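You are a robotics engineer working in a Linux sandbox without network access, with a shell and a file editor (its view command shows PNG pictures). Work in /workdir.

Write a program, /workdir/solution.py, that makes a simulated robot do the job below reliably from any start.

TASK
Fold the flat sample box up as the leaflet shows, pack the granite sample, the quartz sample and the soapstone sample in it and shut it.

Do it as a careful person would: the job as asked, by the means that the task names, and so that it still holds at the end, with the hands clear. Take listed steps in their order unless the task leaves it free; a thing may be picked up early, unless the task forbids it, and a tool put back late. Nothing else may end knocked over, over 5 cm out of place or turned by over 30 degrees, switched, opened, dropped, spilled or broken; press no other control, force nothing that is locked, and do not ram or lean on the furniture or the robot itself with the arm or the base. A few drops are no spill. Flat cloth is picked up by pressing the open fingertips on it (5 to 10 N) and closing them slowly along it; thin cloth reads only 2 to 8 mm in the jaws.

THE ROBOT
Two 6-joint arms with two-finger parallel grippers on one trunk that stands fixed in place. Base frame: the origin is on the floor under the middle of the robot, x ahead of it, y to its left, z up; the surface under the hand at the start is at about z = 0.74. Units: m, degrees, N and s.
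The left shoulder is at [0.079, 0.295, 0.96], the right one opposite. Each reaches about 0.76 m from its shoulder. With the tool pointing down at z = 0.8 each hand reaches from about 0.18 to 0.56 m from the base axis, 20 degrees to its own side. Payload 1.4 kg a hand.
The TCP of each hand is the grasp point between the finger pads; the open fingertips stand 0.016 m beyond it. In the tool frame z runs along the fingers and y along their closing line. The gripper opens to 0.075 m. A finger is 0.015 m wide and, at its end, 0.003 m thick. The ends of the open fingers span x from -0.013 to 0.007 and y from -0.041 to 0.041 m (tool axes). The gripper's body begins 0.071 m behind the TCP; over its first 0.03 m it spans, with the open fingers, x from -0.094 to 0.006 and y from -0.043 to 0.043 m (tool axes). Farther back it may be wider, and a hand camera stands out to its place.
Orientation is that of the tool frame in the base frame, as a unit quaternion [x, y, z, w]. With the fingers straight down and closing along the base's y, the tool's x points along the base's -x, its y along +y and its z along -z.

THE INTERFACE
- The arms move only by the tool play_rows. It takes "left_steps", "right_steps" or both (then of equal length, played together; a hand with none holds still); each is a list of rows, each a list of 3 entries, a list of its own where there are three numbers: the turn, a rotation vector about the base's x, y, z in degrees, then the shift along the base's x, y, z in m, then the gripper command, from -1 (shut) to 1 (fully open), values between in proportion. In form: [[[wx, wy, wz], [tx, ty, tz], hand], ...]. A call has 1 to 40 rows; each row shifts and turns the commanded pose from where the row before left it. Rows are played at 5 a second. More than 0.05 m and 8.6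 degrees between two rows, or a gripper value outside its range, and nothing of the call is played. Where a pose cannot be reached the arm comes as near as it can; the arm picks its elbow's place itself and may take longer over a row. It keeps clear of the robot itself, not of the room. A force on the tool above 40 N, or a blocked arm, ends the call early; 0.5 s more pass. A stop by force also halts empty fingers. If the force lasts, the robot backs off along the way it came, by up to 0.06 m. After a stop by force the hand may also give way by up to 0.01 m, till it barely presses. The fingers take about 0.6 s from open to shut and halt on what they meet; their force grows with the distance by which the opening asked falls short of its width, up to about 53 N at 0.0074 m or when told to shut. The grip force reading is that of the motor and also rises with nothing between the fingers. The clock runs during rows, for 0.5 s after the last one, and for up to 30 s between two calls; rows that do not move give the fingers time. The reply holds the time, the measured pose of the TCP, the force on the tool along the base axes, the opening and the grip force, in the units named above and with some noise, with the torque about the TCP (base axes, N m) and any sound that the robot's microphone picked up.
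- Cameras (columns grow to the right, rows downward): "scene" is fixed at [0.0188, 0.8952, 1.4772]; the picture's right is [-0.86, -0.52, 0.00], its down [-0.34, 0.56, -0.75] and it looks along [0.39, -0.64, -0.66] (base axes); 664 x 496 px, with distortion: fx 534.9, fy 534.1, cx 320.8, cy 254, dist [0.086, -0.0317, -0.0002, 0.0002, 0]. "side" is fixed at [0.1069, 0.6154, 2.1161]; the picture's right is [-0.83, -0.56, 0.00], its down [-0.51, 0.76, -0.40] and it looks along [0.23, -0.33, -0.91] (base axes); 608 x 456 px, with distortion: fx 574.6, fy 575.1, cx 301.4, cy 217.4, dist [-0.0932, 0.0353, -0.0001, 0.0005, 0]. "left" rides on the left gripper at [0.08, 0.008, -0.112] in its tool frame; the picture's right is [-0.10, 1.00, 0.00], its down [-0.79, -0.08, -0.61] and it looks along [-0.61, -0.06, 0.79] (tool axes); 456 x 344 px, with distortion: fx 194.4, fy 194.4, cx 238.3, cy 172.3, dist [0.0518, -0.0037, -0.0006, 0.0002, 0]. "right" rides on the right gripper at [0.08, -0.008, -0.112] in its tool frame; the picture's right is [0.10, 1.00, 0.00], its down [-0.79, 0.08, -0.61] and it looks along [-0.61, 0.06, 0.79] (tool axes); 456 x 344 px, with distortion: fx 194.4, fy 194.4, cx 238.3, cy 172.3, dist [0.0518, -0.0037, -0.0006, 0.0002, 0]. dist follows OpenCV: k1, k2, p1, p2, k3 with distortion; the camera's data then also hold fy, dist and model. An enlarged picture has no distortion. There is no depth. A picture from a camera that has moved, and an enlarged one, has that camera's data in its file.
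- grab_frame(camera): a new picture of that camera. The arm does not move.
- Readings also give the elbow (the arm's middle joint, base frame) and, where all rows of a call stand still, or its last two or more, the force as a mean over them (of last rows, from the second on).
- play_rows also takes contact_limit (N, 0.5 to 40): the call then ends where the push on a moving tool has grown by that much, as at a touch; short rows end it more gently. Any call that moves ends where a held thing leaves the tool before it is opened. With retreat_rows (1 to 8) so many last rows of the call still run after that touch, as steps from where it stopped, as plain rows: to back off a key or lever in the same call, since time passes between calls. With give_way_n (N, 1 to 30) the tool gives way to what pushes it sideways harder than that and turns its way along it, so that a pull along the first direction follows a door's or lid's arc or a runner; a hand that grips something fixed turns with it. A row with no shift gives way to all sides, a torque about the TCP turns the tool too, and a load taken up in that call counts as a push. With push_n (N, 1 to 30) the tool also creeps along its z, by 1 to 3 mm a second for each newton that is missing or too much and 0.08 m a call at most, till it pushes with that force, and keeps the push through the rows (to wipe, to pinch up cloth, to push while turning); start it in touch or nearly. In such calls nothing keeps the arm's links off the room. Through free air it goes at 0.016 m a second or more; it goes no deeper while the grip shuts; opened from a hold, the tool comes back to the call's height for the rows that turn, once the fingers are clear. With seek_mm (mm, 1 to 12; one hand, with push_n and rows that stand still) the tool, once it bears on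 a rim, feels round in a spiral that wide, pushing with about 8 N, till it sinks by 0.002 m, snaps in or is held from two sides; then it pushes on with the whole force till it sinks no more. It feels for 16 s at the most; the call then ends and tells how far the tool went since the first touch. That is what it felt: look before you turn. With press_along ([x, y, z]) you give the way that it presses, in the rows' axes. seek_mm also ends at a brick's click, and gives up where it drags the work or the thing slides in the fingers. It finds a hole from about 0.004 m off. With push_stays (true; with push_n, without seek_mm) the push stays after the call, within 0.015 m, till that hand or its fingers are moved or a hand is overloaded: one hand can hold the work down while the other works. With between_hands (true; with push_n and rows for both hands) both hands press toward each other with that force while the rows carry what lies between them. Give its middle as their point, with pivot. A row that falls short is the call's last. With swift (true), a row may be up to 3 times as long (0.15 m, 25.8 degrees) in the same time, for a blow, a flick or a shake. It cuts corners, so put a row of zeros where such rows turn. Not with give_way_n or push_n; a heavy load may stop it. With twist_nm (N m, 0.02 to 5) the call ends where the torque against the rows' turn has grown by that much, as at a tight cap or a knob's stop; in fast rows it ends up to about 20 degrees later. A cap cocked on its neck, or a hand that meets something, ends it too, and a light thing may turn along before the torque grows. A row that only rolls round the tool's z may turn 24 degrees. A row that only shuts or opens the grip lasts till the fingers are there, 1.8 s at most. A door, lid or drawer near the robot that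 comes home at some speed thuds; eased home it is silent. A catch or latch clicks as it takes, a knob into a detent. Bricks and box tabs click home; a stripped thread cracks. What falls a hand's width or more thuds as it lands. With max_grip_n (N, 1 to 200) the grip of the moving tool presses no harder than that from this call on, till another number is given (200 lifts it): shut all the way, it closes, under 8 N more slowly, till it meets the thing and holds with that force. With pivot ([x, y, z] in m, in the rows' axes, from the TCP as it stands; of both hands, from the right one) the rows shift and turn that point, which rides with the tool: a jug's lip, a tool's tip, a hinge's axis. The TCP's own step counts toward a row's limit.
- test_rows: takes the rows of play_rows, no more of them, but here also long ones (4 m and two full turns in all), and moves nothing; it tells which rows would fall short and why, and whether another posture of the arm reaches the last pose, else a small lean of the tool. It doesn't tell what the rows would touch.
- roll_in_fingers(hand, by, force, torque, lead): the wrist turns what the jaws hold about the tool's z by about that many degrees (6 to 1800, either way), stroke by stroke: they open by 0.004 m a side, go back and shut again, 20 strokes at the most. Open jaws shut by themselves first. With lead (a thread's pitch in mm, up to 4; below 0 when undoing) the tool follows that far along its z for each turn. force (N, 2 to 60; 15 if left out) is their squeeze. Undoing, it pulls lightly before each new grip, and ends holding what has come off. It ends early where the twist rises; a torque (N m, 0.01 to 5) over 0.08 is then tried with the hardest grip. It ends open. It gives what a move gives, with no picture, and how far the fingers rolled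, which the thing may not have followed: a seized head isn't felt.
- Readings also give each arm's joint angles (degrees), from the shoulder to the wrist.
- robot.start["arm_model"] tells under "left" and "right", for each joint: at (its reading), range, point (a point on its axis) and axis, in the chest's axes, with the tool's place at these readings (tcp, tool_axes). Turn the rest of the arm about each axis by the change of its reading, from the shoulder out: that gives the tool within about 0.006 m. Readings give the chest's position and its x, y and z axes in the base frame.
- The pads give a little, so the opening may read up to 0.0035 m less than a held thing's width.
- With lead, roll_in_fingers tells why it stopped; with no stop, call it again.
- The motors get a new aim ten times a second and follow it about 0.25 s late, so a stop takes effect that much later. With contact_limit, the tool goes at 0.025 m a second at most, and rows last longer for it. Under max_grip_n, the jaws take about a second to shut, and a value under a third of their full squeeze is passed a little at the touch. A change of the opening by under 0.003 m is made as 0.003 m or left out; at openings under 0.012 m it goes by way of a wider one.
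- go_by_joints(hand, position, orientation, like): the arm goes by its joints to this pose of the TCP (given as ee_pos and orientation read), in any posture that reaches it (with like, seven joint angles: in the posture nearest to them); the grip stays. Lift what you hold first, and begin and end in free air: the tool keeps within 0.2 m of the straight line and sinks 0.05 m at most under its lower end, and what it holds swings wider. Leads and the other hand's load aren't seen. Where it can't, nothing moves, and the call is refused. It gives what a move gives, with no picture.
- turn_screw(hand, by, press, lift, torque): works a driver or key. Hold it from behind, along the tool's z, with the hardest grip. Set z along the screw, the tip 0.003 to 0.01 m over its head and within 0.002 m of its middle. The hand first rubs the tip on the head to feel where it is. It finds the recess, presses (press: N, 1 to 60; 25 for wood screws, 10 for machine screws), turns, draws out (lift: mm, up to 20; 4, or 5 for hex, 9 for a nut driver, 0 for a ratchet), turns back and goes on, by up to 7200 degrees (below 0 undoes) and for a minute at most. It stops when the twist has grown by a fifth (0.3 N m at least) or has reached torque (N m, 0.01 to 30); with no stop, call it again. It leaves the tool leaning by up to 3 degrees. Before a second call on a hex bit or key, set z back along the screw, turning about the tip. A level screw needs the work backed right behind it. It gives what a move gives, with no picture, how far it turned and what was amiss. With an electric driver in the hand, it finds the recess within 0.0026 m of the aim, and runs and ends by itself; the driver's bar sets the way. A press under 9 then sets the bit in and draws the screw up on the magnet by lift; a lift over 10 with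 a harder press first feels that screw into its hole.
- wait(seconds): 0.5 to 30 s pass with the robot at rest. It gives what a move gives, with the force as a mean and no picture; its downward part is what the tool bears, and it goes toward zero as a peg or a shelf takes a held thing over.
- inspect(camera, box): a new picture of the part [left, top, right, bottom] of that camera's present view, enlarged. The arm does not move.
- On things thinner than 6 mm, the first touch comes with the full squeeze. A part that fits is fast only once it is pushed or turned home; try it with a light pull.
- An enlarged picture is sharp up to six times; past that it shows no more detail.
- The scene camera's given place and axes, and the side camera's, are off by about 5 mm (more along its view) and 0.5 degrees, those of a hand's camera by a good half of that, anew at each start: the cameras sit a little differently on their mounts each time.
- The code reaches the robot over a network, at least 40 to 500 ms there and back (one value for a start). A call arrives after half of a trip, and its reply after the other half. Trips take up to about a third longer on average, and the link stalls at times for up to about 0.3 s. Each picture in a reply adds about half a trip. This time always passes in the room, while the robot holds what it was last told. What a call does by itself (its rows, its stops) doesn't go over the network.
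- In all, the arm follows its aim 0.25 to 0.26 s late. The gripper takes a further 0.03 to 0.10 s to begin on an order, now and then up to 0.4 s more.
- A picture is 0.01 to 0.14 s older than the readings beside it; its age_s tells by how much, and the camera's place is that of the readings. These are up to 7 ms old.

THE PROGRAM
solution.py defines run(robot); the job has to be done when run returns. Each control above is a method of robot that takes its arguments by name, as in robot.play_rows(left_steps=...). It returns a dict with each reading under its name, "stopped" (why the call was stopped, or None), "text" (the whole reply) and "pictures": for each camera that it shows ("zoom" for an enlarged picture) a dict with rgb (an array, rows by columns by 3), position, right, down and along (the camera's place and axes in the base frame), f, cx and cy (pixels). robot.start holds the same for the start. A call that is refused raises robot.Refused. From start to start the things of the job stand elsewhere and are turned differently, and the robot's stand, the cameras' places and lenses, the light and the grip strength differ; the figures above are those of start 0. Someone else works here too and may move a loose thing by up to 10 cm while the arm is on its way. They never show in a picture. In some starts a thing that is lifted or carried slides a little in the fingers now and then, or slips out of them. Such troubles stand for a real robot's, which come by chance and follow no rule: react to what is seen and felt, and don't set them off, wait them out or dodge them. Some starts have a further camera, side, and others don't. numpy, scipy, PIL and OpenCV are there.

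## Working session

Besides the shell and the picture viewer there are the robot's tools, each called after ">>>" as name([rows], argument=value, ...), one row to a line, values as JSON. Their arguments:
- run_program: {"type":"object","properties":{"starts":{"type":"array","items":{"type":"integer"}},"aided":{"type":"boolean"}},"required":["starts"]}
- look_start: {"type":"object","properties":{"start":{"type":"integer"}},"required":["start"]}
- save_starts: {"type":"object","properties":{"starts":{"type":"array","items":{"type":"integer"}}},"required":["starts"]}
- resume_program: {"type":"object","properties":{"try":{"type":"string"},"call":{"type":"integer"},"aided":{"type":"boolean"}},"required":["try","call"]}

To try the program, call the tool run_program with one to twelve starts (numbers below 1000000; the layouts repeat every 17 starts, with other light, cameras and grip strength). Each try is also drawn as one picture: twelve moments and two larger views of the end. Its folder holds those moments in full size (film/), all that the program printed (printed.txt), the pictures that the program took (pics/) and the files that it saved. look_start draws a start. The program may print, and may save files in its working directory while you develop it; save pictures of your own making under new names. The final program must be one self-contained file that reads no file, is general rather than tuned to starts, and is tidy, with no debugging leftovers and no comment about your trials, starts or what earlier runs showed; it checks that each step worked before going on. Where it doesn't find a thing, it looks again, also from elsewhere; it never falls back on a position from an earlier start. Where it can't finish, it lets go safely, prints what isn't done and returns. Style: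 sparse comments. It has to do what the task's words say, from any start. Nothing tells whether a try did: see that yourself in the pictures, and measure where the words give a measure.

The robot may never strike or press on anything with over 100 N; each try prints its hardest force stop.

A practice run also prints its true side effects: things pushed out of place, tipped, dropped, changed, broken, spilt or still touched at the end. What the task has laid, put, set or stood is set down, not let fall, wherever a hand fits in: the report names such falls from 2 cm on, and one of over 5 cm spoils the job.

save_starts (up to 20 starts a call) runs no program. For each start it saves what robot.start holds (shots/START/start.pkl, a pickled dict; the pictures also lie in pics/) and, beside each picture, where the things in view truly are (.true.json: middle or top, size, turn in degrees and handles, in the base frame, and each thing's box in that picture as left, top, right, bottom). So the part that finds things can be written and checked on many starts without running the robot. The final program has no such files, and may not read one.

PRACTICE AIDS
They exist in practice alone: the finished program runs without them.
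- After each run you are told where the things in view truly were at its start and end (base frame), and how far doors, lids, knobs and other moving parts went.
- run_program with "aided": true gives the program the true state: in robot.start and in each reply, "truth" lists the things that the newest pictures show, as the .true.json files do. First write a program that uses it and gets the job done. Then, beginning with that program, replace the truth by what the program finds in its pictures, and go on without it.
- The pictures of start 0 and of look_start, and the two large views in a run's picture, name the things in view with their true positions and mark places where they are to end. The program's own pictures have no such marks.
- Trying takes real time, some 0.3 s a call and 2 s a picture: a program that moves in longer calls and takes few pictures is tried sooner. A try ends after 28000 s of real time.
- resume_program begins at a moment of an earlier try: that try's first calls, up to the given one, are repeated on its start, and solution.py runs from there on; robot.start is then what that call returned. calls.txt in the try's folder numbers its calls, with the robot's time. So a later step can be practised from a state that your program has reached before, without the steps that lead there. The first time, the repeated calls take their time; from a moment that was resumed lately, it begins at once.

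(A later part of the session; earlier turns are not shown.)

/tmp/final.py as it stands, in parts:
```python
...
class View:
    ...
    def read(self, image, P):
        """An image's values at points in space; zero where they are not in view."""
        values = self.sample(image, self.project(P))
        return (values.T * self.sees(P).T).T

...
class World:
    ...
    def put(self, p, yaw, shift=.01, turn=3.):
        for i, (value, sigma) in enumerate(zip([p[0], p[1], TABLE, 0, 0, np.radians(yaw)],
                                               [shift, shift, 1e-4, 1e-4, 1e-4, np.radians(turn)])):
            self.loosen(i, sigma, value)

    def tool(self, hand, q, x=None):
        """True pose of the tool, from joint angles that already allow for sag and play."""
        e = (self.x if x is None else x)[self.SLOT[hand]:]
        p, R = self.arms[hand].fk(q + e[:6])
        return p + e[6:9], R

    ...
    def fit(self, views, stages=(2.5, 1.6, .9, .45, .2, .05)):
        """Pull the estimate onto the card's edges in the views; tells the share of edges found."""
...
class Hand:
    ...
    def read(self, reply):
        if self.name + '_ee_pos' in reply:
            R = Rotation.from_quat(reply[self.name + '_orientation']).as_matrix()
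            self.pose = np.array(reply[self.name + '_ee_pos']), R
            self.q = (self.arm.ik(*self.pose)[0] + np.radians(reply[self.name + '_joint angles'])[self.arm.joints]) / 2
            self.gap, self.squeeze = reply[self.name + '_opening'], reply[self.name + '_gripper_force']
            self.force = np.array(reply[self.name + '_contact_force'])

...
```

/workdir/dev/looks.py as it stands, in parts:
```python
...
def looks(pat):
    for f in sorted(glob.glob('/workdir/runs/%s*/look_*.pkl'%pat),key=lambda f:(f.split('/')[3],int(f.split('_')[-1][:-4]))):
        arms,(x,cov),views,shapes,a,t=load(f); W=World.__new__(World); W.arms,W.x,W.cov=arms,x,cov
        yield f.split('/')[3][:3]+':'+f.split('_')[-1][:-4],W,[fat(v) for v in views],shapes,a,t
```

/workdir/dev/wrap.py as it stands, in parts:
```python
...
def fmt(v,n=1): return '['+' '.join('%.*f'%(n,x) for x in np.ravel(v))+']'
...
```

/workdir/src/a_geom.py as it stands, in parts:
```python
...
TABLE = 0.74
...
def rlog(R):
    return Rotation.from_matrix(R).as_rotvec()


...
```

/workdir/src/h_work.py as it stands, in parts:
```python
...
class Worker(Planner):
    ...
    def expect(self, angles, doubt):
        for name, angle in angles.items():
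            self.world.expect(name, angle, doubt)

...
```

View /tmp/a.png

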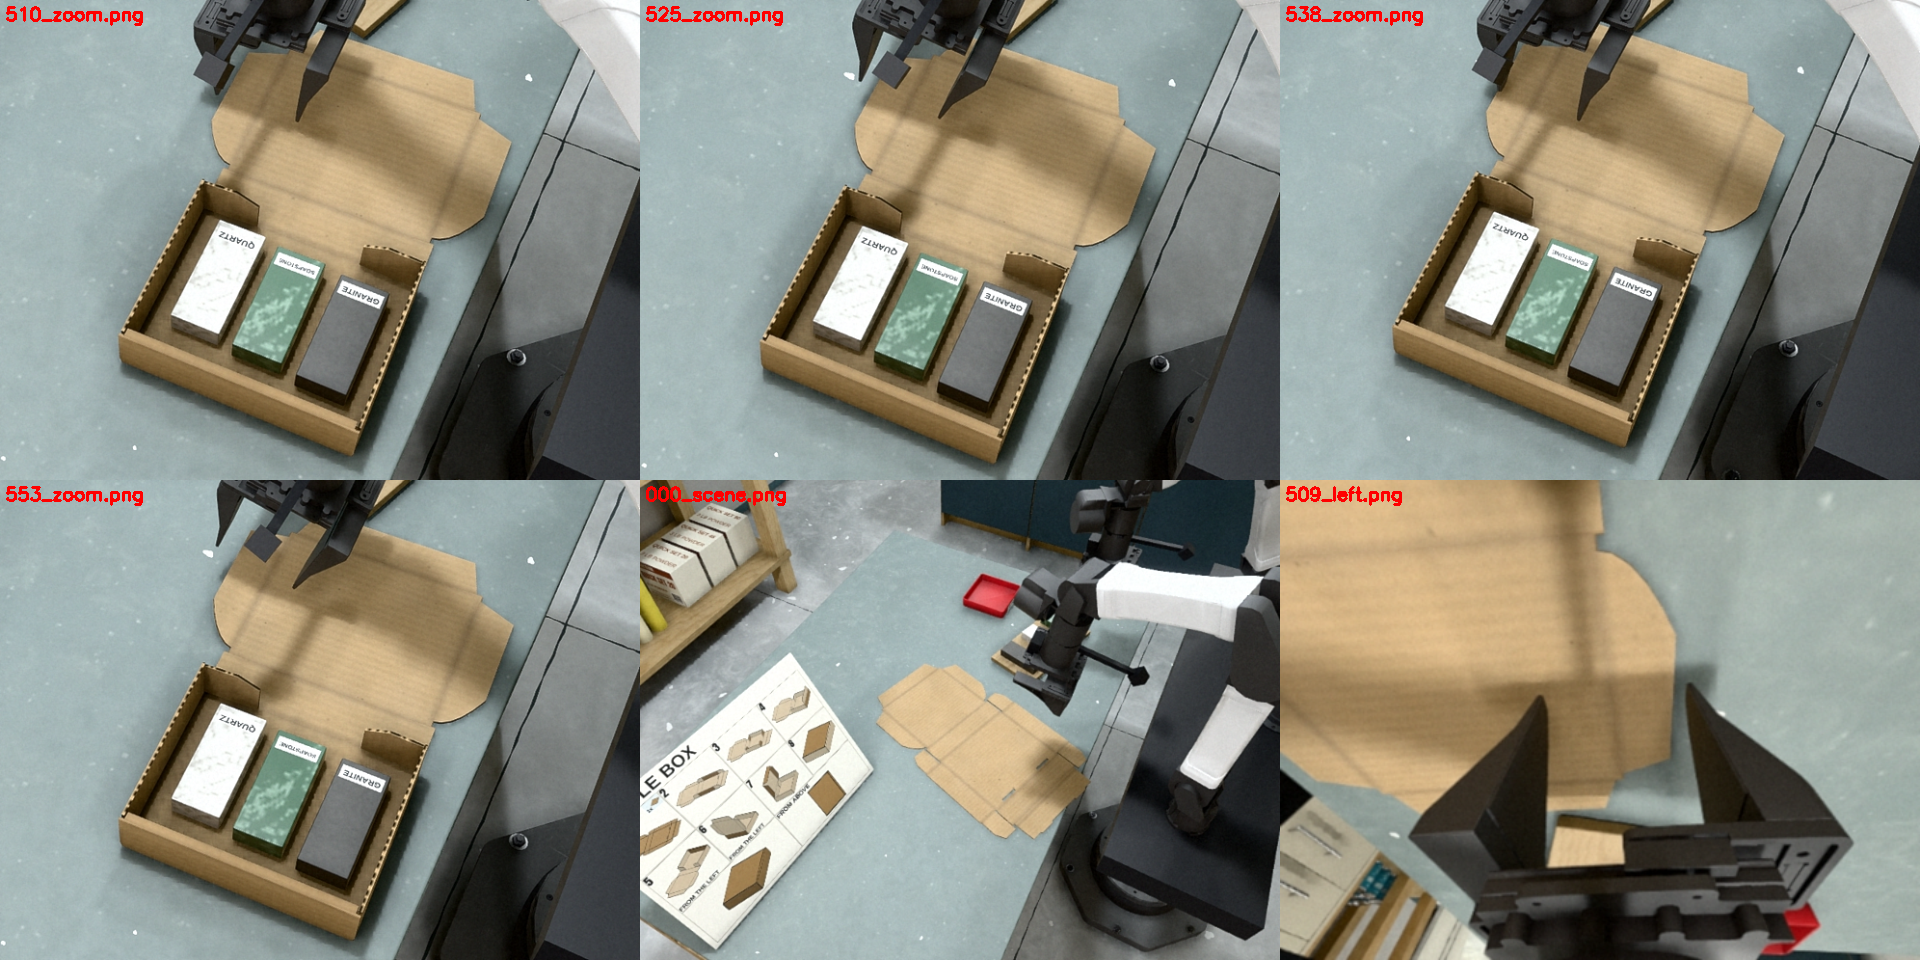

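```bash
cd /workdir; cat src/e_world.py; cat dev/looks.py; sed -n 1,135p src/b_arm.py
```

```text
# ---------------------------------------------------------------- estimation

class World:
    """Kalman estimate of the arms' and cameras' errors together with the state of the box."""
    SLOT = {'left': 0, 'right': 15, 'scene': 30, 'side': 36}
    BOX = 42
    JITTER = np.r_[[.0008] * 3, np.radians([.2] * 3)]

    def __init__(self, arms, postures):
        self.arms = arms
        self.x = np.zeros(self.BOX + 5 + len(NAMES))
        arm = np.r_[np.radians([.7, 1, 1.3, 3, 1.8, 1.8]), [.006] * 3, [.0035] * 3, np.radians([.3] * 3)]
        fixed = np.r_[[.007] * 3, np.radians([.5] * 3)]
        root = np.diag(np.r_[arm, arm, fixed, fixed, np.full(5 + len(NAMES), 1e-4)])
        for hand, q in postures.items():
            k = self.SLOT[hand]
            p, _, P, A = arms[hand].chain(q)
            root[k + 6:k + 9, k:k + 6] = -np.cross(A, p - P).T * arm[:6]
        self.cov = root @ root.T
        self.x[self.BOX + 2] = TABLE

    @property
    def box(self):
        return Box(self.x[self.BOX:])

    def loosen(self, index, sigma, value=None):
        i = self.BOX + index
        if value is not None:
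            self.x[i] = value
            self.cov[i, :] = self.cov[:, i] = 0
        self.cov[i, i] += sigma ** 2

    def disturb(self, shift=.006, yaw=3.):
        for i, sigma in ((0, shift), (1, shift), (5, np.radians(yaw))):
            self.loosen(i, sigma)

    def expect(self, name, deg, sigma):
        self.loosen(5 + PANEL[name], np.radians(sigma), np.radians(deg))

    def put(self, p, yaw, shift=.01, turn=3.):
        for i, (value, sigma) in enumerate(zip([p[0], p[1], TABLE, 0, 0, np.radians(yaw)],
                                               [shift, shift, 1e-4, 1e-4, 1e-4, np.radians(turn)])):
            self.loosen(i, sigma, value)

    def tool(self, hand, q, x=None):
        """True pose of the tool, from joint angles that already allow for sag and play."""
        e = (self.x if x is None else x)[self.SLOT[hand]:]
        p, R = self.arms[hand].fk(q + e[:6])
        return p + e[6:9], R

    def joints(self, hand, p, R):
        e = self.x[self.SLOT[hand]:]
        q, margin = self.arms[hand].ik(p - e[6:9], R)
        return q - e[:6], min(margin, self.arms[hand].margin(q - e[:6]))

    def camera(self, view, x):
        e = x[self.SLOT[view.name]:]
        p, R = view.mount
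        if view.name not in SIDE:
            return p + e[:3], rexp(e[3:6]) @ R
        tp, tR = self.tool(view.name, view.postures[view.name][0], x)
        return tp + tR @ (p + e[9:12]), tR @ rexp(e[12:15]) @ R

    def aim(self, view):
        """Give the view its estimated camera pose and mask the arms out."""
        view.p, view.R = self.camera(view, self.x)
        for hand, (q, opening) in view.postures.items():
            p, R = self.tool(hand, q)
            own = hand == view.name
            view.cover([b @ R.T + p for b in hand_blocks(opening)[:7 if own else 9]], .003 if own else .008)
            if not own:
                view.cover(self.arms[hand].link_blocks(q), .012)
        return view

    def sensitivity(self, view):
        G = np.zeros((6, len(self.x)))
        p, R = self.camera(view, self.x)
        k = self.SLOT[view.name]
        for i in range(k, k + (15 if view.name in SIDE else 6)):
            x = self.x.copy()
            x[i] += 1e-5
            p1, R1 = self.camera(view, x)
            G[:, i] = np.r_[p1 - p, rlog(R1 @ R.T)] / 1e-5
        return G

    def fit_mount(self, view, opening):
        """Find the hand camera on its mount from the outline of the fingers in a mean picture."""
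        P, along, out = finger_outline(view.name, opening)
        k = slice(self.SLOT[view.name] + 9, self.SLOT[view.name] + 15)
        prior, e = np.linalg.inv(self.cov[k, k]), self.x[k].copy()
        for reach in (14, 10, 6, 3, 2):
            view.p, view.R = view.mount[0] + e[:3], rexp(e[3:]) @ view.mount[1]
            uv, n, gain = view.across(P, along, out)
            s = np.arange(-reach - 1, reach + 1.1, .5)
            f = np.exp(view.sample(view.light, uv[:, None] + s[:, None] * n[:, None]))
            off, strength = peaks(f[:, 4:] - f[:, :-4], s[2:-2], np.full(len(P), 2. * reach))
            J, d = -np.c_[gain, np.cross(P - view.p, gain)], np.zeros(6)
            for scale in (reach, reach / 2, reach / 3, reach / 3):
                w = (strength > 12) / (1 + ((off - J @ d) / scale) ** 2) ** 2 / 4
                info = J.T @ (J * w[:, None])
                d = np.linalg.solve(info + prior, J.T @ (w * off) - prior @ (e - self.x[k]))
            e += d
        if w.mean() > .1:
            self.x[k], self.cov[k, k] = e, np.linalg.inv(info + prior)

    def fit(self, views, stages=(2.5, 1.6, .9, .45, .2, .05)):
        """Pull the estimate onto the card's edges in the views; tells the share of edges found."""
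        n = len(self.x)
        cov = np.zeros((n + 6 * len(views),) * 2)
        cov[:n, :n] = self.cov
        cov[n:, n:] = np.diag(np.concatenate([self.JITTER ** 2 * (1 if v.name in SIDE else .01) for v in views]))
        start = np.r_[self.x, np.zeros(6 * len(views))]
        prior, y = np.linalg.inv(cov), start.copy()
        gains = [self.sensitivity(v) for v in views]
        for stage in stages:
            box, rows = Box(y[self.BOX:n]), []
            for k, (view, G) in enumerate(zip(views, gains)):
                jitter = slice(n + 6 * k, n + 6 * k + 6)
                p, R = self.camera(view, y)
                view.p, view.R = p + y[jitter][:3], rexp(y[jitter][3:]) @ R
                edges = Edges(view, box)
                J = np.zeros((len(edges.P), len(y)))
                J[:, :n], J[:, jitter] = edges.by_camera @ G, edges.by_camera
                J[:, self.BOX:n] = edges.by_box
                reach = stage * np.sqrt(((J @ cov) * J).sum(1)) + 2.5 * edges.sigma
                rows.append((J, reach, edges.sigma, *edges.search(reach)))
            J, reach, sigma, off, found = (np.concatenate(c) for c in zip(*rows))
            d = np.zeros(len(y))
            for share in (.8, .5, .3, .2, .2):
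                w = found / (1 + ((off - J @ d) / np.maximum(share * reach, 1.5 * sigma)) ** 2) ** 2
                info = J.T @ (J * (w / (4 * sigma ** 2))[:, None])
                d = np.linalg.solve(info + prior, J.T @ (w * off / (4 * sigma ** 2)) - prior @ (y - start))
            y += d
        self.x, self.cov = y[:n], np.linalg.inv(info + prior)[:n, :n]
        self.cov = (self.cov + self.cov.T) / 2
        return (w > .4).sum() / max(len(w), 1)

    def trial(self, views, shapes, pose=None):
        """What a fit would give, begun from a pose and from the best of the shapes: share, state and covariance."""
        trials, shape = [], {}
        for _ in range(2):
            other = copy.copy(self)
            other.x, other.cov = self.x.copy(), self.cov.copy()
            if pose:
                other.put(*pose)
            for name, deg in shape.items():
                other.expect(name, deg, 5)
            trials.append((other.fit(views), other.x, other.cov))
            if shape or not shapes:
                break
            scores = rate_shapes(views, other.box, [{name: other.box.angle[name] for name in shapes[0]}] + shapes)
            self.scores = scores[0], scores[1:].max(), shapes[scores[1:].argmax()]  #dbg
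            if scores.max() < scores[0] + 7:
                break
            shape = shapes[scores.argmax() - 1]
        for view in views:
            view.p, view.R = self.camera(view, self.x)
        return trials[-1]

    def near(self, views, p, yaw):
        steps = np.arange(-.03, .031, .005)
        return find_card(views, self.box, p + grid(steps, steps, [0]), yaw + np.arange(-9, 10, 3))

    def accept(self, views, trial, least=.3):
        """Take a fit over if the views bear it out."""
        self.share = trial[0]  #dbg
        if trial[0] > least:
            self.x, self.cov = trial[1:]
            for view in views:
                view.p, view.R = self.camera(view, self.x)
        return trial[0] > least

    def update(self, views, shapes=()):
        best = self.trial(views, shapes)
        if best[0] < .47:
            other = self.trial(views, shapes, self.near(views, self.box.p, self.box.yaw))
            best = other if other[0] > best[0] + .07 else best
        return self.accept(views, best)


class Edges:
    """The pieces of the card's rim that a view should show."""

    def __init__(self, view, box):
        R = box.Rs[RIM_PANEL]
        P, out = box.rim(), np.einsum('nij,nj->ni', R, RIM_NORMAL)
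        ray = unit(P - view.p)
        face = R[:, :, 2] * -np.sign((R[:, :, 2] * ray).sum(1))[:, None]
        P = P + face * THICK / 2
        along = np.cross(out, face)
        ok = view.sees(P) & ((RIM_HINGE == 0) | (abs(box.state[5 + RIM_HINGE]) > .5)) & (abs((along * ray).sum(1)) < .95)
        ok[ok] = box.depth(view.p, unit(P[ok] - view.p)) > norm(P[ok] - view.p) - .004
        self.view, self.index = view, np.flatnonzero(ok)
        self.P, out, face, along = P[ok], out[ok], face[ok], along[ok]
        self.uv, self.n, gain = view.across(self.P, along, out)
        self.half = view.project(self.P + along * RIM_HALF[ok, None]) - self.uv
        self.cut = np.maximum(-(gain * face).sum(1) * THICK, 0) * (RIM_HINGE[ok] == 0)
        scale = norm(gain)
        self.free = np.isinf(box.depth(view.p, view.rays(self.uv + self.n * (self.cut + .0035 * scale)[:, None])))
        self.sigma = np.hypot(.35, scale * np.where(RIM_HINGE[ok] == 0, .0005, .001))
        self.by_camera = -np.c_[gain, np.cross(self.P - view.p, gain)]
        turns = (np.cross(self.P[:, None] - box.pivots, gain[:, None]) * box.axes).sum(2) * CARRIED_BY[RIM_PANEL[ok]]
        self.by_box = np.c_[gain, np.cross(self.P - box.p, gain), turns[:, 1:]]

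    def response(self, span):
        s = np.arange(-span - 1.5, span + 1.6, .5)
        uv = (self.uv[:, None, None] + s[:, None, None] * self.n[:, None, None]
              + np.linspace(-1, 1, 4)[:, None] * self.half[:, None, None])
        warmth, light = (self.view.sample(image, uv).mean(2) for image in (self.view.warmth, self.view.light))
        clear = self.view.sample(self.view.blind, uv[:, 3:-3, 0]) == 0
        dw, dl = warmth[:, :-6] - warmth[:, 6:], light[:, :-6] - light[:, 6:]
        inner = np.where(self.cut[:, None] > 1, dl, abs(dl)) / .12
        step = np.interp(light[:, :-6] + light[:, 6:], 2 * np.log([245, 268]), (.04, .016))     # glare flattens colours
        return s[3:-3], np.where(self.free[:, None], dw / step, inner) * clear

    def search(self, reach):
        if not len(reach):
            return reach, reach
        offsets, response = self.response(np.ceil(min(reach.max(), 80)))
        off, strength = peaks(response * (abs(offsets) < reach[:, None] + 1), offsets, reach)
        return off, (strength > 1) * 1.


def rate_shapes(views, box, shapes):
    """How well each set of fold angles explains the edges and the card's colour in the views."""
    moving = CARRIED_BY[:, [PANEL[name] for name in shapes[0]]].any(1)
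    boxes, scores = [box.folded(shape) for shape in shapes], np.zeros(len(shapes))
    P = np.vstack([b.faces()[moving[FACE_PANEL]] for b in boxes])
    P = P[np.unique(np.round(P / .008), axis=0, return_index=True)[1]]
    for view in views:
        card, rays = view.read(view.cardness(), P), unit(P - view.p)
        for i, b in enumerate(boxes):
            edges = Edges(view, b)
            found = edges.search(2.5 * edges.sigma)[1][moving[RIM_PANEL[edges.index]]]
            scores[i] += (found - .4).sum() + .5 * (card * np.isfinite(b.depth(view.p, rays))).sum() * moving[RIM_PANEL].sum() / len(P)
    return scores
exec(open('/workdir/dev/off.py').read())
import sys
def fat(v):
    soft=cv2.GaussianBlur(v.rgb.astype(np.float32),(0,0),.6); v.light=np.log(soft.mean(2)+25); v.warmth=(soft[...,0]-soft[...,2])/(soft.sum(2)+120); return v
def looks(pat):
    for f in sorted(glob.glob('/workdir/runs/%s*/look_*.pkl'%pat),key=lambda f:(f.split('/')[3],int(f.split('_')[-1][:-4]))):
        arms,(x,cov),views,shapes,a,t=load(f); W=World.__new__(World); W.arms,W.x,W.cov=arms,x,cov
        yield f.split('/')[3][:3]+':'+f.split('_')[-1][:-4],W,[fat(v) for v in views],shapes,a,t
# ---------------------------------------------------------------- arm model

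SERVO = np.array([80., 80., 80., 10., 10., 10.])                # N m / rad
GEAR = np.radians([.12, .12, .12, .5, .5, .5])                  # rad / N m, unseen by the motors
PLAY = np.radians([.2, .04, .02, .05, .1, .05])
FRICTION = np.radians([.25, .78, .55, .43, .42, .41])
TIP = 0.016


def hand_blocks(opening):
    """Convex blocks of the gripper in the tool frame, eight corners each."""
    def block(*levels):
        return np.vstack([grid(xs, ys, [z]) for z, xs, ys in levels]) / 1000
    g = opening * 500
    blocks = []
    for s in (1, -1):
        end = (16, (-7, 7), (s * g, s * (g + 3)))
        waist = (-12, (-30, 7), (s * g, s * (g + 7)))
        root = (-58, (-80, 7), (s * g, s * (g + 23)))
        rack = [(z, (-95, 7), (s * (g - 42), s * (g + 24))) for z in (-58, -72)]
        blocks += [block(end, waist), block(waist, root), block(*rack)]
    blocks.append(block(*[(z, (-94, 7), (-48, 48)) for z in (-71, -90)]))
    blocks.append(block(*[(z, (-74, -14), (-30, 30)) for z in (-90, -195)]))
    blocks.append(block((-102, (-14, 90), (-22, 22)), (-142, (-14, 112), (-22, 22))))
    return blocks


def finger_distance(Q, opening):
    """Rough distance of points in the tool frame from the fingers."""
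    x, y, z = Q.T
    width, thickness = (np.interp(z, (-.058, -.012, TIP), size) for size in ((.08, .03, .007), (.023, .007, .003)))
    y = abs(y) - opening / 2
    return np.max([z - TIP, -.06 - z, x - .007, .7 * (-x - width), y - thickness, -y], 0)


def cloud(blocks, spacing=.03):
    points = []
    for b in blocks:
        sizes = [norm(b[4] - b[0]), norm(b[6] - b[4]), norm(b[5] - b[4])]
        w = grid(*[np.linspace(0, 1, int(s / spacing) + 2) for s in sizes])
        w = w[((w == 0) | (w == 1)).any(1)]
        points.append(np.where(grid(*[(0, 1)] * 3)[None], w[:, None], 1 - w[:, None]).prod(2) @ b)
    return np.vstack(points)


SHUT_CLOUD = cloud(hand_blocks(0))
CLOUD_SPREAD = (cloud(hand_blocks(.05)) - SHUT_CLOUD) / .05


class Arm:
    """Base turn, three pitch joints, wrist yaw and roll."""
    HOME = np.radians([0, 0, 90, 0, 90, 0])

    def __init__(self, start, hand):
        model = start['arm_model'][hand]
        self.joints = [i for i, a in enumerate(model['axis']) if norm(a) > .5]
        chest, origin = np.array(start['chest axes']).T, np.array(start['chest position'])
        self.limits = np.radians(model['range'])[self.joints]
        self.zero = np.radians(model['at'])[self.joints]
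        self.points = np.array(model['point'])[self.joints] @ chest.T + origin
        self.axes = unit(np.array(model['axis'])[self.joints]) @ chest.T
        self.p0, self.R0 = chest @ model['tcp'] + origin, chest @ np.array(model['tool_axes']).T
        p, R, P, A = self.chain(self.HOME)
        p[1] = P[:, 1] = P[0, 1]
        self.zero, self.p0, self.R0, self.points, self.axes = self.HOME, p, np.round(R), P, np.round(A)
        self.wrist = self.R0.T @ (np.array([P[4, 0], P[0, 1], P[3, 2]]) - p)
        fore = P[3] - P[2]
        self.lengths = P[2, 2] - P[1, 2], norm(fore), P[4, 0] - P[3, 0]
        self.kink = np.arctan2(fore[2], fore[0])

    def chain(self, q):
        R, t, P, A = np.eye(3), np.zeros(3), [], []
        for p, a, d in zip(self.points, self.axes, q - self.zero):
            P.append(R @ p + t)
            A.append(R @ a)
            Q = rexp(a * d)
            t, R = R @ (p - Q @ p) + t, R @ Q
        return R @ self.p0 + t, R @ self.R0, np.array(P), np.array(A)

    def fk(self, q):
        return self.chain(q)[:2]

    def ik(self, p, R):
        """Joint angles and the margin (degrees) to the nearest limit, negative when out of reach."""
        l1, l2, l3 = self.lengths
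        W, z = p + R @ self.wrist, R[:, 2]
        d = W - self.points[0]
        r = unit([d[0], d[1], 0])
        yaw = np.arcsin(np.clip(z[1] * r[0] - z[0] * r[1], -1, 1))
        pitch = (np.arctan2(-z[2], z @ r) + np.pi / 2) % (2 * np.pi) - np.pi / 2
        a = d @ r - (self.points[1, 0] - self.points[0, 0]) - l3 * np.cos(pitch)
        b = W[2] - self.points[1, 2] + l3 * np.sin(pitch)
        c = (a * a + b * b - l1 * l1 - l2 * l2) / (2 * l1 * l2)
        elbow = np.arccos(np.clip(c, -1, 1))
        q2 = np.arctan2(a, b) - np.arctan2(l2 * np.sin(elbow), l1 + l2 * np.cos(elbow))
        q3 = elbow + self.kink
        n = r * np.sin(pitch) + Z * np.cos(pitch)
        roll = np.arctan2(n @ R[:, 1], -n @ R[:, 0])
        q = np.array([np.arctan2(r[1], r[0]) * self.axes[0, 2], q2, q3, pitch - q2 - q3 + np.pi / 2,
                      np.pi / 2 + yaw * self.axes[4, 2], roll * self.axes[5, 0]])
        return q, self.margin(q) if c < 1 else min(self.margin(q), 100 * (.92 - c))

    def margin(self, q):
        return np.degrees(min((q - self.limits[:, 0]).min(), (self.limits[:, 1] - q).min(), (q[2] - self.kink - .25) / 2))

    def torque(self, q, pushes):
        """Joint torques for forces that the tool puts on the world, each at a point of the tool."""
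        p, R, P, A = self.chain(q)
        return sum(((np.cross(p + R @ at - P, force) * A).sum(1) for at, force in pushes), np.zeros(6))

    def sag(self, q):
        p, R, P, A = self.chain(q)
        W = p + R @ self.wrist
        centres = np.array([P[0], (P[1] + P[2]) / 2, (P[2] + P[3]) / 2, (P[3] + P[4]) / 2, W, W + R @ [.01, 0, .07]])
        weights = np.array([0, 6, 10, 4.5, 4, 7.5])
        moments = np.cumsum((centres * weights[:, None])[::-1], 0)[::-1] - P * np.cumsum(weights[::-1])[::-1, None]
        return GEAR * (moments[:, 0] * A[:, 1] - moments[:, 1] * A[:, 0])

    def link_blocks(self, q):
        p, R, P, A = self.chain(q)
        W = p + R @ self.wrist
        blocks = []
        for a, b, across, r in ((P[1], P[2], A[1], .045), (P[2], P[3], A[1], .042), (P[3], P[4], A[1], .036),
                                (W, W + A[4] * .09, A[1], .034)):
            e = frame(b - a, across)
            blocks.append(np.vstack([c + grid((-r, r), (-r, r), [0]) @ e.T for c in (a, b)]))
        return blocks

    def link_balls(self, q):
        p, R, P, A = self.chain(q)
        W, base = p + R @ self.wrist, np.r_[P[0, :2], .9]
        links = ((base, P[1], .06, 2), (P[1], P[2], .05, 6), (P[2], P[3], .045, 6), (P[3], P[4], .04, 3),
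                 (W, W + A[4] * .07, .038, 3))
        return (np.vstack([np.linspace(a, b, n) for a, b, _, n in links]),
                np.concatenate([np.full(n, r) for _, _, r, n in links]))
```

```bash
cd /workdir; cat > /tmp/an.py <<'E'
exec(open('/workdir/dev/looks.py').read())
def show(tag,x,cov):
    s=np.sqrt(np.diag(cov)); print(tag,'q',fmt(np.degrees(x[:6]),2),'p',fmt(x[6:9]*1000),'cam',fmt(x[9:12]*1000),fmt(np.degrees(x[12:15]),2),'| sq',fmt(np.degrees(s[:6]),2),'box z %.1f'%((x[44]-TABLE)*1000),fmt(np.degrees(x[45:47]),2))
run=sys.argv[1]
for tag,W,views,shapes,a,t in looks(run):
    if int(tag.split(':')[1])<int(sys.argv[2]): show(tag,W.x,W.cov)
E
python3 /tmp/an.py 106_start43405 600
```

```text
106:35 q [-0.33 -1.99 1.04 -9.10 -0.65 3.67] p [-35.2 5.0 3.3] cam [-1.3 -0.4 3.6] [-0.05 -0.21 -0.10] | sq [0.31 0.26 0.69 0.67 0.27 0.32] box z -0.0 [-0.00 0.00]
106:46 q [-0.33 -2.01 1.88 -9.87 -0.62 3.65] p [-34.9 4.7 6.9] cam [-1.2 -0.3 3.6] [0.00 -0.27 -0.10] | sq [0.30 0.23 0.47 0.45 0.25 0.32] box z -0.0 [0.00 0.00]
106:57 q [-0.30 -2.05 1.89 -9.86 -0.57 3.68] p [-34.8 4.7 6.8] cam [-1.3 -0.3 3.6] [0.02 -0.25 -0.10] | sq [0.29 0.21 0.39 0.38 0.24 0.31] box z -0.0 [0.00 0.00]
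106:68 q [-0.28 -2.11 1.99 -9.94 -0.54 3.70] p [-34.6 4.6 7.0] cam [-1.4 -0.2 3.7] [0.05 -0.22 -0.10] | sq [0.29 0.20 0.35 0.34 0.23 0.31] box z -0.0 [0.00 0.00]
106:86 q [-0.23 -2.22 2.26 -10.12 -0.48 3.74] p [-34.3 4.6 7.7] cam [-1.4 -0.3 3.7] [0.02 -0.22 -0.10] | sq [0.29 0.19 0.33 0.32 0.23 0.31] box z -0.0 [0.00 0.00]
106:97 q [-0.20 -2.25 2.36 -10.20 -0.48 3.77] p [-34.2 4.7 8.0] cam [-1.4 -0.4 3.7] [-0.01 -0.21 -0.10] | sq [0.28 0.18 0.31 0.31 0.22 0.31] box z -0.0 [0.00 0.00]
106:110 q [-0.17 -2.29 2.44 -10.26 -0.46 3.79] p [-34.1 4.8 8.2] cam [-1.5 -0.4 3.8] [-0.00 -0.20 -0.10] | sq [0.28 0.17 0.30 0.29 0.22 0.30] box z -0.0 [0.00 0.00]
106:138 q [-0.12 -2.30 2.36 -10.12 -0.35 3.82] p [-34.2 4.0 8.0] cam [-1.4 -0.2 4.1] [0.09 -0.26 -0.11] | sq [0.27 0.16 0.27 0.25 0.12 0.29] box z -0.0 [0.00 0.00]
106:151 q [-0.13 -2.29 2.37 -10.16 -0.36 3.81] p [-34.5 3.9 8.1] cam [-1.4 -0.1 4.0] [0.09 -0.24 -0.11] | sq [0.27 0.16 0.27 0.25 0.12 0.29] box z 0.0 [0.00 0.00]
106:164 q [-0.13 -2.27 2.43 -10.23 -0.39 3.79] p [-34.4 3.8 8.2] cam [-1.2 -0.0 3.8] [0.06 -0.24 -0.13] | sq [0.27 0.15 0.27 0.25 0.12 0.29] box z 0.0 [0.00 0.00]
106:167 q [-0.12 -2.28 2.51 -10.31 -0.43 3.78] p [-34.3 3.7 8.2] cam [-1.1 -0.1 3.5] [0.02 -0.21 -0.14] | sq [0.27 0.15 0.26 0.24 0.11 0.29] box z 0.0 [0.00 0.00]
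106:180 q [-0.12 -2.31 2.54 -10.35 -0.44 3.79] p [-34.4 3.8 8.2] cam [-1.2 -0.1 3.6] [-0.01 -0.18 -0.14] | sq [0.27 0.15 0.26 0.24 0.10 0.29] box z 0.0 [0.00 0.00]
106:182 q [-0.11 -2.34 2.58 -10.38 -0.45 3.81] p [-34.6 3.8 8.3] cam [-1.4 -0.2 3.7] [-0.03 -0.16 -0.14] | sq [0.27 0.15 0.26 0.23 0.10 0.29] box z 0.0 [0.00 0.00]
106:195 q [-0.10 -2.35 2.53 -10.30 -0.46 3.82] p [-34.5 3.9 8.0] cam [-1.4 -0.2 3.7] [-0.06 -0.18 -0.14] | sq [0.27 0.15 0.26 0.23 0.10 0.29] box z 0.0 [0.00 0.00]
106:198 q [-0.06 -2.37 2.51 -10.24 -0.49 3.84] p [-34.3 4.2 7.7] cam [-1.3 -0.4 3.7] [-0.09 -0.18 -0.15] | sq [0.27 0.14 0.24 0.22 0.10 0.28] box z 0.1 [0.00 0.00]
106:209 q [-0.06 -2.36 2.45 -10.17 -0.44 3.85] p [-34.3 4.1 7.5] cam [-1.2 -0.3 3.7] [-0.05 -0.20 -0.15] | sq [0.27 0.14 0.24 0.21 0.09 0.28] box z 0.1 [0.00 0.00]
106:242 q [-0.08 -2.32 2.32 -10.07 -0.43 3.84] p [-34.4 3.6 7.2] cam [-1.2 -0.2 3.7] [-0.04 -0.21 -0.15] | sq [0.26 0.13 0.22 0.20 0.09 0.28] box z 0.1 [0.00 0.00]
106:295 q [-0.09 -2.30 2.30 -10.06 -0.43 3.84] p [-34.4 3.6 7.2] cam [-1.1 -0.2 3.7] [-0.03 -0.21 -0.15] | sq [0.26 0.13 0.22 0.20 0.09 0.28] box z 0.1 [0.00 0.00]
106:319 q [-0.06 -2.29 2.26 -10.02 -0.42 3.86] p [-34.4 3.7 7.0] cam [-1.1 -0.2 3.8] [-0.03 -0.24 -0.16] | sq [0.26 0.13 0.21 0.20 0.08 0.28] box z 0.1 [0.00 0.00]
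106:447 q [-0.04 -2.29 2.22 -10.01 -0.42 3.88] p [-34.4 3.7 6.7] cam [-0.9 -0.3 3.7] [-0.04 -0.22 -0.15] | sq [0.26 0.13 0.21 0.19 0.08 0.28] box z 0.1 [0.00 0.00]
106:449 q [-0.03 -2.27 2.22 -10.01 -0.42 3.90] p [-34.4 3.8 6.8] cam [-0.9 -0.3 3.7] [-0.04 -0.23 -0.15] | sq [0.26 0.12 0.20 0.19 0.08 0.28] box z 0.1 [0.00 0.00]
106:463 q [-0.02 -2.27 2.21 -10.00 -0.42 3.90] p [-34.4 3.7 6.8] cam [-0.9 -0.3 3.7] [-0.04 -0.23 -0.15] | sq [0.26 0.12 0.20 0.19 0.08 0.28] box z 0.1 [0.00 0.00]
106:478 q [-0.00 -2.22 2.16 -9.98 -0.42 3.93] p [-34.5 3.9 6.9] cam [-0.9 -0.4 3.8] [-0.04 -0.25 -0.14] | sq [0.26 0.12 0.20 0.19 0.08 0.28] box z 0.1 [0.00 0.00]
106:490 q [-0.00 -2.23 2.18 -9.99 -0.42 3.93] p [-34.4 3.9 6.9] cam [-0.9 -0.3 3.7] [-0.04 -0.25 -0.14] | sq [0.26 0.12 0.20 0.19 0.08 0.28] box z 0.1 [0.00 0.00]
106:505 q [0.00 -2.22 2.18 -9.98 -0.42 3.93] p [-34.5 3.9 7.0] cam [-0.9 -0.4 3.8] [-0.03 -0.25 -0.14] | sq [0.26 0.12 0.20 0.19 0.08 0.28] box z 0.1 [0.00 0.00]
106:507 q [-0.00 -2.22 2.18 -9.99 -0.42 3.93] p [-34.5 3.9 7.0] cam [-0.9 -0.4 3.8] [-0.03 -0.25 -0.14] | sq [0.26 0.12 0.20 0.18 0.08 0.28] box z 0.1 [0.00 0.00]
106:520 q [0.00 -2.22 2.18 -9.98 -0.42 3.94] p [-34.5 3.8 7.0] cam [-0.9 -0.4 3.8] [-0.03 -0.26 -0.14] | sq [0.26 0.12 0.20 0.18 0.08 0.28] box z 0.1 [0.00 0.00]
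106:522 q [-0.02 -2.22 2.11 -9.92 -0.42 3.91] p [-34.5 3.7 6.8] cam [-0.9 -0.4 3.8] [-0.04 -0.25 -0.14] | sq [0.26 0.12 0.19 0.18 0.08 0.28] box z 0.1 [0.00 0.00]
106:536 q [-0.01 -2.22 2.11 -9.91 -0.42 3.92] p [-34.6 3.6 6.8] cam [-0.9 -0.4 3.8] [-0.03 -0.26 -0.14] | sq [0.26 0.12 0.19 0.18 0.08 0.28] box z 0.1 [0.00 -0.00]
106:550 q [-0.01 -2.19 2.07 -9.89 -0.42 3.92] p [-34.6 3.7 6.9] cam [-0.9 -0.4 3.9] [-0.03 -0.27 -0.14] | sq [0.26 0.12 0.19 0.18 0.08 0.28] box z 0.1 [0.00 -0.00]
106:561 q [-0.00 -2.20 2.10 -9.90 -0.42 3.93] p [-34.6 3.7 6.9] cam [-0.9 -0.4 3.9] [-0.03 -0.27 -0.14] | sq [0.26 0.12 0.19 0.18 0.07 0.28] box z 0.1 [0.00 -0.00]
106:587 q [-0.02 -2.20 2.06 -9.87 -0.42 3.91] p [-34.6 3.6 6.9] cam [-0.9 -0.4 3.9] [-0.03 -0.26 -0.14] | sq [0.26 0.11 0.19 0.17 0.07 0.28] box z 0.1 [0.00 -0.00]
```

```bash
cd /workdir; cat > /tmp/an2.py <<'E'
exec(open('/workdir/dev/looks.py').read())
run=sys.argv[1]
for tag,W,views,shapes,a,t in looks(run):
    n=int(tag.split(':')[1])
    if not int(sys.argv[2])<=n<=int(sys.argv[3]) or views[0].name!='left': continue
    x0=W.x.copy()
    W.cov[:6,:6]+=np.diag(np.radians([.7,.7,.7,2,2,2])**2)
    if t:
        e=np.array(eval(sys.argv[4])); W.put(np.array(t['centre'])+np.r_[e[:2]/1000,0],t['yaw']+e[2],.001,.3)
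    for k,v in a.items(): W.expect(k,v,1)
    s=W.fit(views[:1]); s=W.fit(views[:1])
    q=views[0].postures['left'][0]
    p0,R0=W.tool('left',q,x0); p1,R1=W.tool('left',q)
    print(tag,'%.2f'%s,'q',fmt(np.degrees(q),0),'dq',fmt(np.degrees(W.x[:6]-x0[:6]),1),'dp',fmt((p1-p0)*1000),'dR',fmt(np.degrees(rlog(R1@R0.T))),'z %.0f'%((p0[2]-TABLE)*1000))
E
python3 /tmp/an2.py 106_start43405 30 1000 "[-6,-1,0]"
```

```text
106:35 0.98 q [2 51 82 51 111 -21] dq [0.2 -0.3 0.4 0.0 -0.1 0.3] dp [-3.9 -1.9 1.6] dR [-0.1 -0.0 0.2] z 49
106:46 0.68 q [7 50 88 44 126 -17] dq [0.1 -0.2 0.1 0.0 0.0 0.4] dp [-0.7 -1.5 1.4] dR [-0.1 -0.4 0.2] z 56
106:57 0.67 q [8 50 88 45 125 -18] dq [0.1 -0.1 0.1 0.0 0.1 0.6] dp [-1.7 -0.8 0.5] dR [-0.0 -0.3 0.4] z 54
106:68 0.71 q [8 49 89 44 122 -16] dq [-0.0 0.6 0.3 -0.5 0.6 0.4] dp [-1.7 1.8 -4.4] dR [0.5 0.1 0.4] z 49
106:86 0.85 q [14 49 86 56 69 -8] dq [0.1 -0.2 -0.1 0.5 0.1 0.2] dp [-1.1 -0.7 1.6] dR [0.2 0.3 0.0] z 48
106:97 0.74 q [8 54 81 62 55 -15] dq [0.0 0.1 0.1 -0.2 -0.6 0.2] dp [-1.3 -1.9 0.1] dR [-0.6 0.2 0.2] z 54
106:110 0.69 q [8 54 81 62 55 -15] dq [0.1 0.2 0.2 -0.2 -0.5 -0.1] dp [-2.1 -1.7 -1.0] dR [-0.5 0.2 -0.1] z 51
106:138 0.81 q [-17 59 53 69 113 69] dq [-0.0 -0.0 0.4 -0.2 -0.9 -0.2] dp [-4.6 -3.5 -1.8] dR [-0.8 -0.0 -0.3] z 92
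106:151 0.91 q [-16 50 69 61 110 71] dq [0.2 -0.1 0.3 -0.5 -0.4 -0.2] dp [-1.6 -3.3 -0.1] dR [-0.3 -0.4 -0.4] z 92
106:164 0.80 q [-17 47 77 61 112 71] dq [0.2 -0.1 0.1 -0.3 -0.3 -0.2] dp [0.8 -2.8 0.3] dR [-0.2 -0.3 -0.4] z 82
106:167 0.80 q [7 55 61 73 78 -83] dq [0.4 -0.3 0.4 -0.5 0.2 -0.1] dp [-5.0 -3.1 0.4] dR [0.2 -0.4 -0.5] z 87
106:180 0.74 q [5 48 75 67 80 -85] dq [0.1 -0.3 0.4 -0.5 -0.1 0.0] dp [-3.2 -1.4 0.3] dR [-0.1 -0.4 -0.1] z 87
106:182 0.74 q [-44 20 120 49 91 46] dq [0.6 0.4 -0.4 0.7 0.9 0.9] dp [4.1 0.3 -0.8] dR [0.2 1.1 0.3] z 87
106:195 0.72 q [-37 24 115 51 89 52] dq [0.3 0.3 0.0 -0.5 0.5 0.0] dp [2.2 0.0 -2.2] dR [0.5 0.1 -0.3] z 88
106:198 0.70 q [15 8 135 44 79 -74] dq [-0.1 0.6 -0.3 0.0 -0.0 -1.0] dp [4.5 0.1 -1.5] dR [0.1 0.1 -1.0] z 84
106:209 0.64 q [10 14 128 45 80 -79] dq [-0.3 0.5 -0.1 -0.4 -0.6 -0.5] dp [3.5 0.4 -2.4] dR [-0.5 0.0 -0.3] z 88
106:242 0.80 q [-43 52 68 75 63 -42] dq [-0.1 0.3 0.1 -0.2 -0.3 -0.4] dp [-0.3 0.5 -2.5] dR [-0.2 -0.2 -0.2] z 101
106:295 0.62 q [-22 28 105 42 86 -23] dq [0.2 0.0 0.0 -0.5 0.1 0.1] dp [2.2 -0.9 -0.0] dR [0.2 -0.4 -0.1] z 100
106:319 0.58 q [-25 31 95 62 95 64] dq [0.1 0.2 0.0 -0.3 -0.0 -0.2] dp [1.3 -0.3 -1.5] dR [-0.0 -0.0 -0.3] z 122
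106:447 0.97 q [24 56 72 52 96 -68] dq [0.1 -0.1 0.2 0.0 0.5 0.3] dp [-2.3 1.6 0.2] dR [0.5 -0.1 0.2] z 41
106:449 0.91 q [21 69 49 75 89 -70] dq [0.2 -0.9 -0.4 -1.4 0.5 0.2] dp [8.4 -4.1 8.8] dR [-0.6 -2.7 0.0] z 32
106:463 0.93 q [21 69 51 72 89 -70] dq [0.1 -0.1 0.3 -0.2 1.3 0.6] dp [-4.6 4.2 0.0] dR [1.2 -0.4 0.4] z 25
106:478 0.96 q [23 56 74 51 95 -67] dq [0.0 -0.1 0.1 -0.1 0.5 0.3] dp [-0.9 1.6 0.7] dR [0.4 -0.3 0.3] z 35
106:490 0.88 q [21 65 58 69 89 -72] dq [0.0 -0.1 0.3 0.1 1.1 0.7] dp [-3.7 4.6 0.4] dR [1.1 -0.2 0.7] z 25
106:505 0.97 q [25 52 81 43 98 -67] dq [-0.0 -0.0 0.0 0.0 0.3 0.2] dp [-0.6 1.3 0.3] dR [0.2 -0.1 0.3] z 45
106:507 0.97 q [22 69 50 73 88 -69] dq [0.1 -1.2 -0.6 -1.7 0.8 0.3] dp [12.3 -3.9 12.0] dR [-0.5 -3.5 0.1] z 24
106:520 0.96 q [28 42 109 10 109 -68] dq [-0.1 0.1 -0.1 -0.3 -0.1 -0.0] dp [2.3 -0.2 0.2] dR [-0.3 -0.2 0.1] z 43
106:522 0.97 q [21 69 51 73 88 -70] dq [0.2 -1.4 -0.8 -1.7 0.7 0.2] dp [14.9 -6.0 14.2] dR [-0.8 -3.9 0.0] z 25
106:536 0.92 q [21 69 50 74 89 -70] dq [0.2 -0.1 0.3 -0.0 1.4 0.7] dp [-5.3 4.6 0.7] dR [1.5 -0.3 0.4] z 22
106:550 0.93 q [24 56 74 51 95 -67] dq [0.0 -0.1 0.2 -0.0 0.5 0.1] dp [-1.8 2.1 0.3] dR [0.5 -0.2 0.1] z 37
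106:561 0.93 q [29 40 113 8 108 -69] dq [-0.2 0.0 -0.1 -0.4 0.1 -0.2] dp [2.8 0.8 0.8] dR [-0.0 -0.4 0.0] z 43
106:612 0.87 q [21 71 45 76 89 -72] dq [0.1 0.0 0.4 0.0 1.5 1.0] dp [-6.1 6.1 -0.5] dR [1.6 -0.2 0.9] z 28
106:626 0.97 q [24 56 72 53 96 -67] dq [0.0 0.0 0.2 -0.0 0.5 0.3] dp [-2.1 2.3 -0.6] dR [0.4 -0.0 0.3] z 43
106:628 0.97 q [21 70 48 75 88 -70] dq [0.3 -1.2 -0.6 -1.4 0.8 0.5] dp [10.3 -4.6 11.8] dR [-0.4 -3.2 0.2] z 26
106:641 0.96 q [29 42 108 10 108 -68] dq [-0.2 0.1 -0.1 -0.3 -0.2 -0.1] dp [2.0 0.2 0.1] dR [-0.2 -0.2 -0.0] z 52
106:643 0.97 q [21 70 48 76 88 -70] dq [0.2 -1.8 -1.0 -2.2 0.6 0.1] dp [18.7 -8.1 17.6] dR [-1.3 -4.8 -0.2] z 23
106:657 0.85 q [21 70 48 74 89 -70] dq [0.3 -0.0 0.4 0.1 1.3 0.7] dp [-6.7 3.9 -0.6] dR [1.4 -0.0 0.4] z 28
106:672 0.97 q [25 52 80 44 98 -67] dq [0.0 -0.1 0.1 0.3 0.4 0.2] dp [-1.8 1.6 0.4] dR [0.4 0.1 0.2] z 47
106:674 0.89 q [21 70 47 76 88 -69] dq [0.3 -1.4 -0.7 -2.1 0.6 0.1] dp [14.7 -6.9 13.8] dR [-1.0 -4.2 -0.2] z 26
106:687 1.00 q [29 42 109 10 109 -67] dq [-0.1 0.0 -0.1 -0.3 -0.2 -0.1] dp [2.4 -0.2 0.7] dR [-0.2 -0.2 -0.0] z 46
106:689 0.97 q [21 70 48 75 88 -70] dq [0.1 -1.4 -0.8 -1.9 0.5 0.0] dp [16.3 -6.5 14.4] dR [-1.1 -4.1 -0.1] z 26
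106:702 0.93 q [21 70 47 76 91 -70] dq [0.4 0.1 0.5 0.0 1.1 0.4] dp [-7.7 2.9 -2.0] dR [1.2 0.2 0.0] z 34
106:717 0.97 q [24 53 79 45 98 -66] dq [0.1 -0.0 0.1 0.1 0.6 0.1] dp [-1.7 1.4 0.1] dR [0.6 -0.1 0.1] z 43
106:719 0.91 q [22 70 48 75 88 -70] dq [0.2 -1.1 -0.6 -1.7 0.5 0.1] dp [11.9 -5.4 11.2] dR [-0.8 -3.3 -0.1] z 27
106:732 0.79 q [29 42 107 13 109 -67] dq [-0.2 0.2 -0.1 -0.5 -0.6 -0.1] dp [2.5 -0.0 -1.1] dR [-0.6 -0.1 -0.1] z 49
106:784 0.68 q [25 40 110 8 106 -71] dq [-0.1 0.2 -0.1 -0.5 -0.1 0.1] dp [2.3 -0.1 -0.1] dR [-0.3 -0.4 0.1] z 57
106:866 0.65 q [12 29 128 31 76 99] dq [-0.4 0.6 -0.1 -0.8 -0.7 0.1] dp [4.0 0.6 -1.6] dR [-0.7 -0.1 0.5] z 36
106:879 0.66 q [13 28 133 23 76 100] dq [-0.4 0.6 0.0 -0.6 -0.7 -0.4] dp [1.3 1.0 -1.6] dR [-0.7 0.1 -0.1] z 31
106:947 0.69 q [14 26 136 23 76 101] dq [-0.3 0.6 -0.0 -0.6 -0.3 -0.6] dp [1.6 1.2 -2.2] dR [-0.3 -0.1 -0.4] z 33
```

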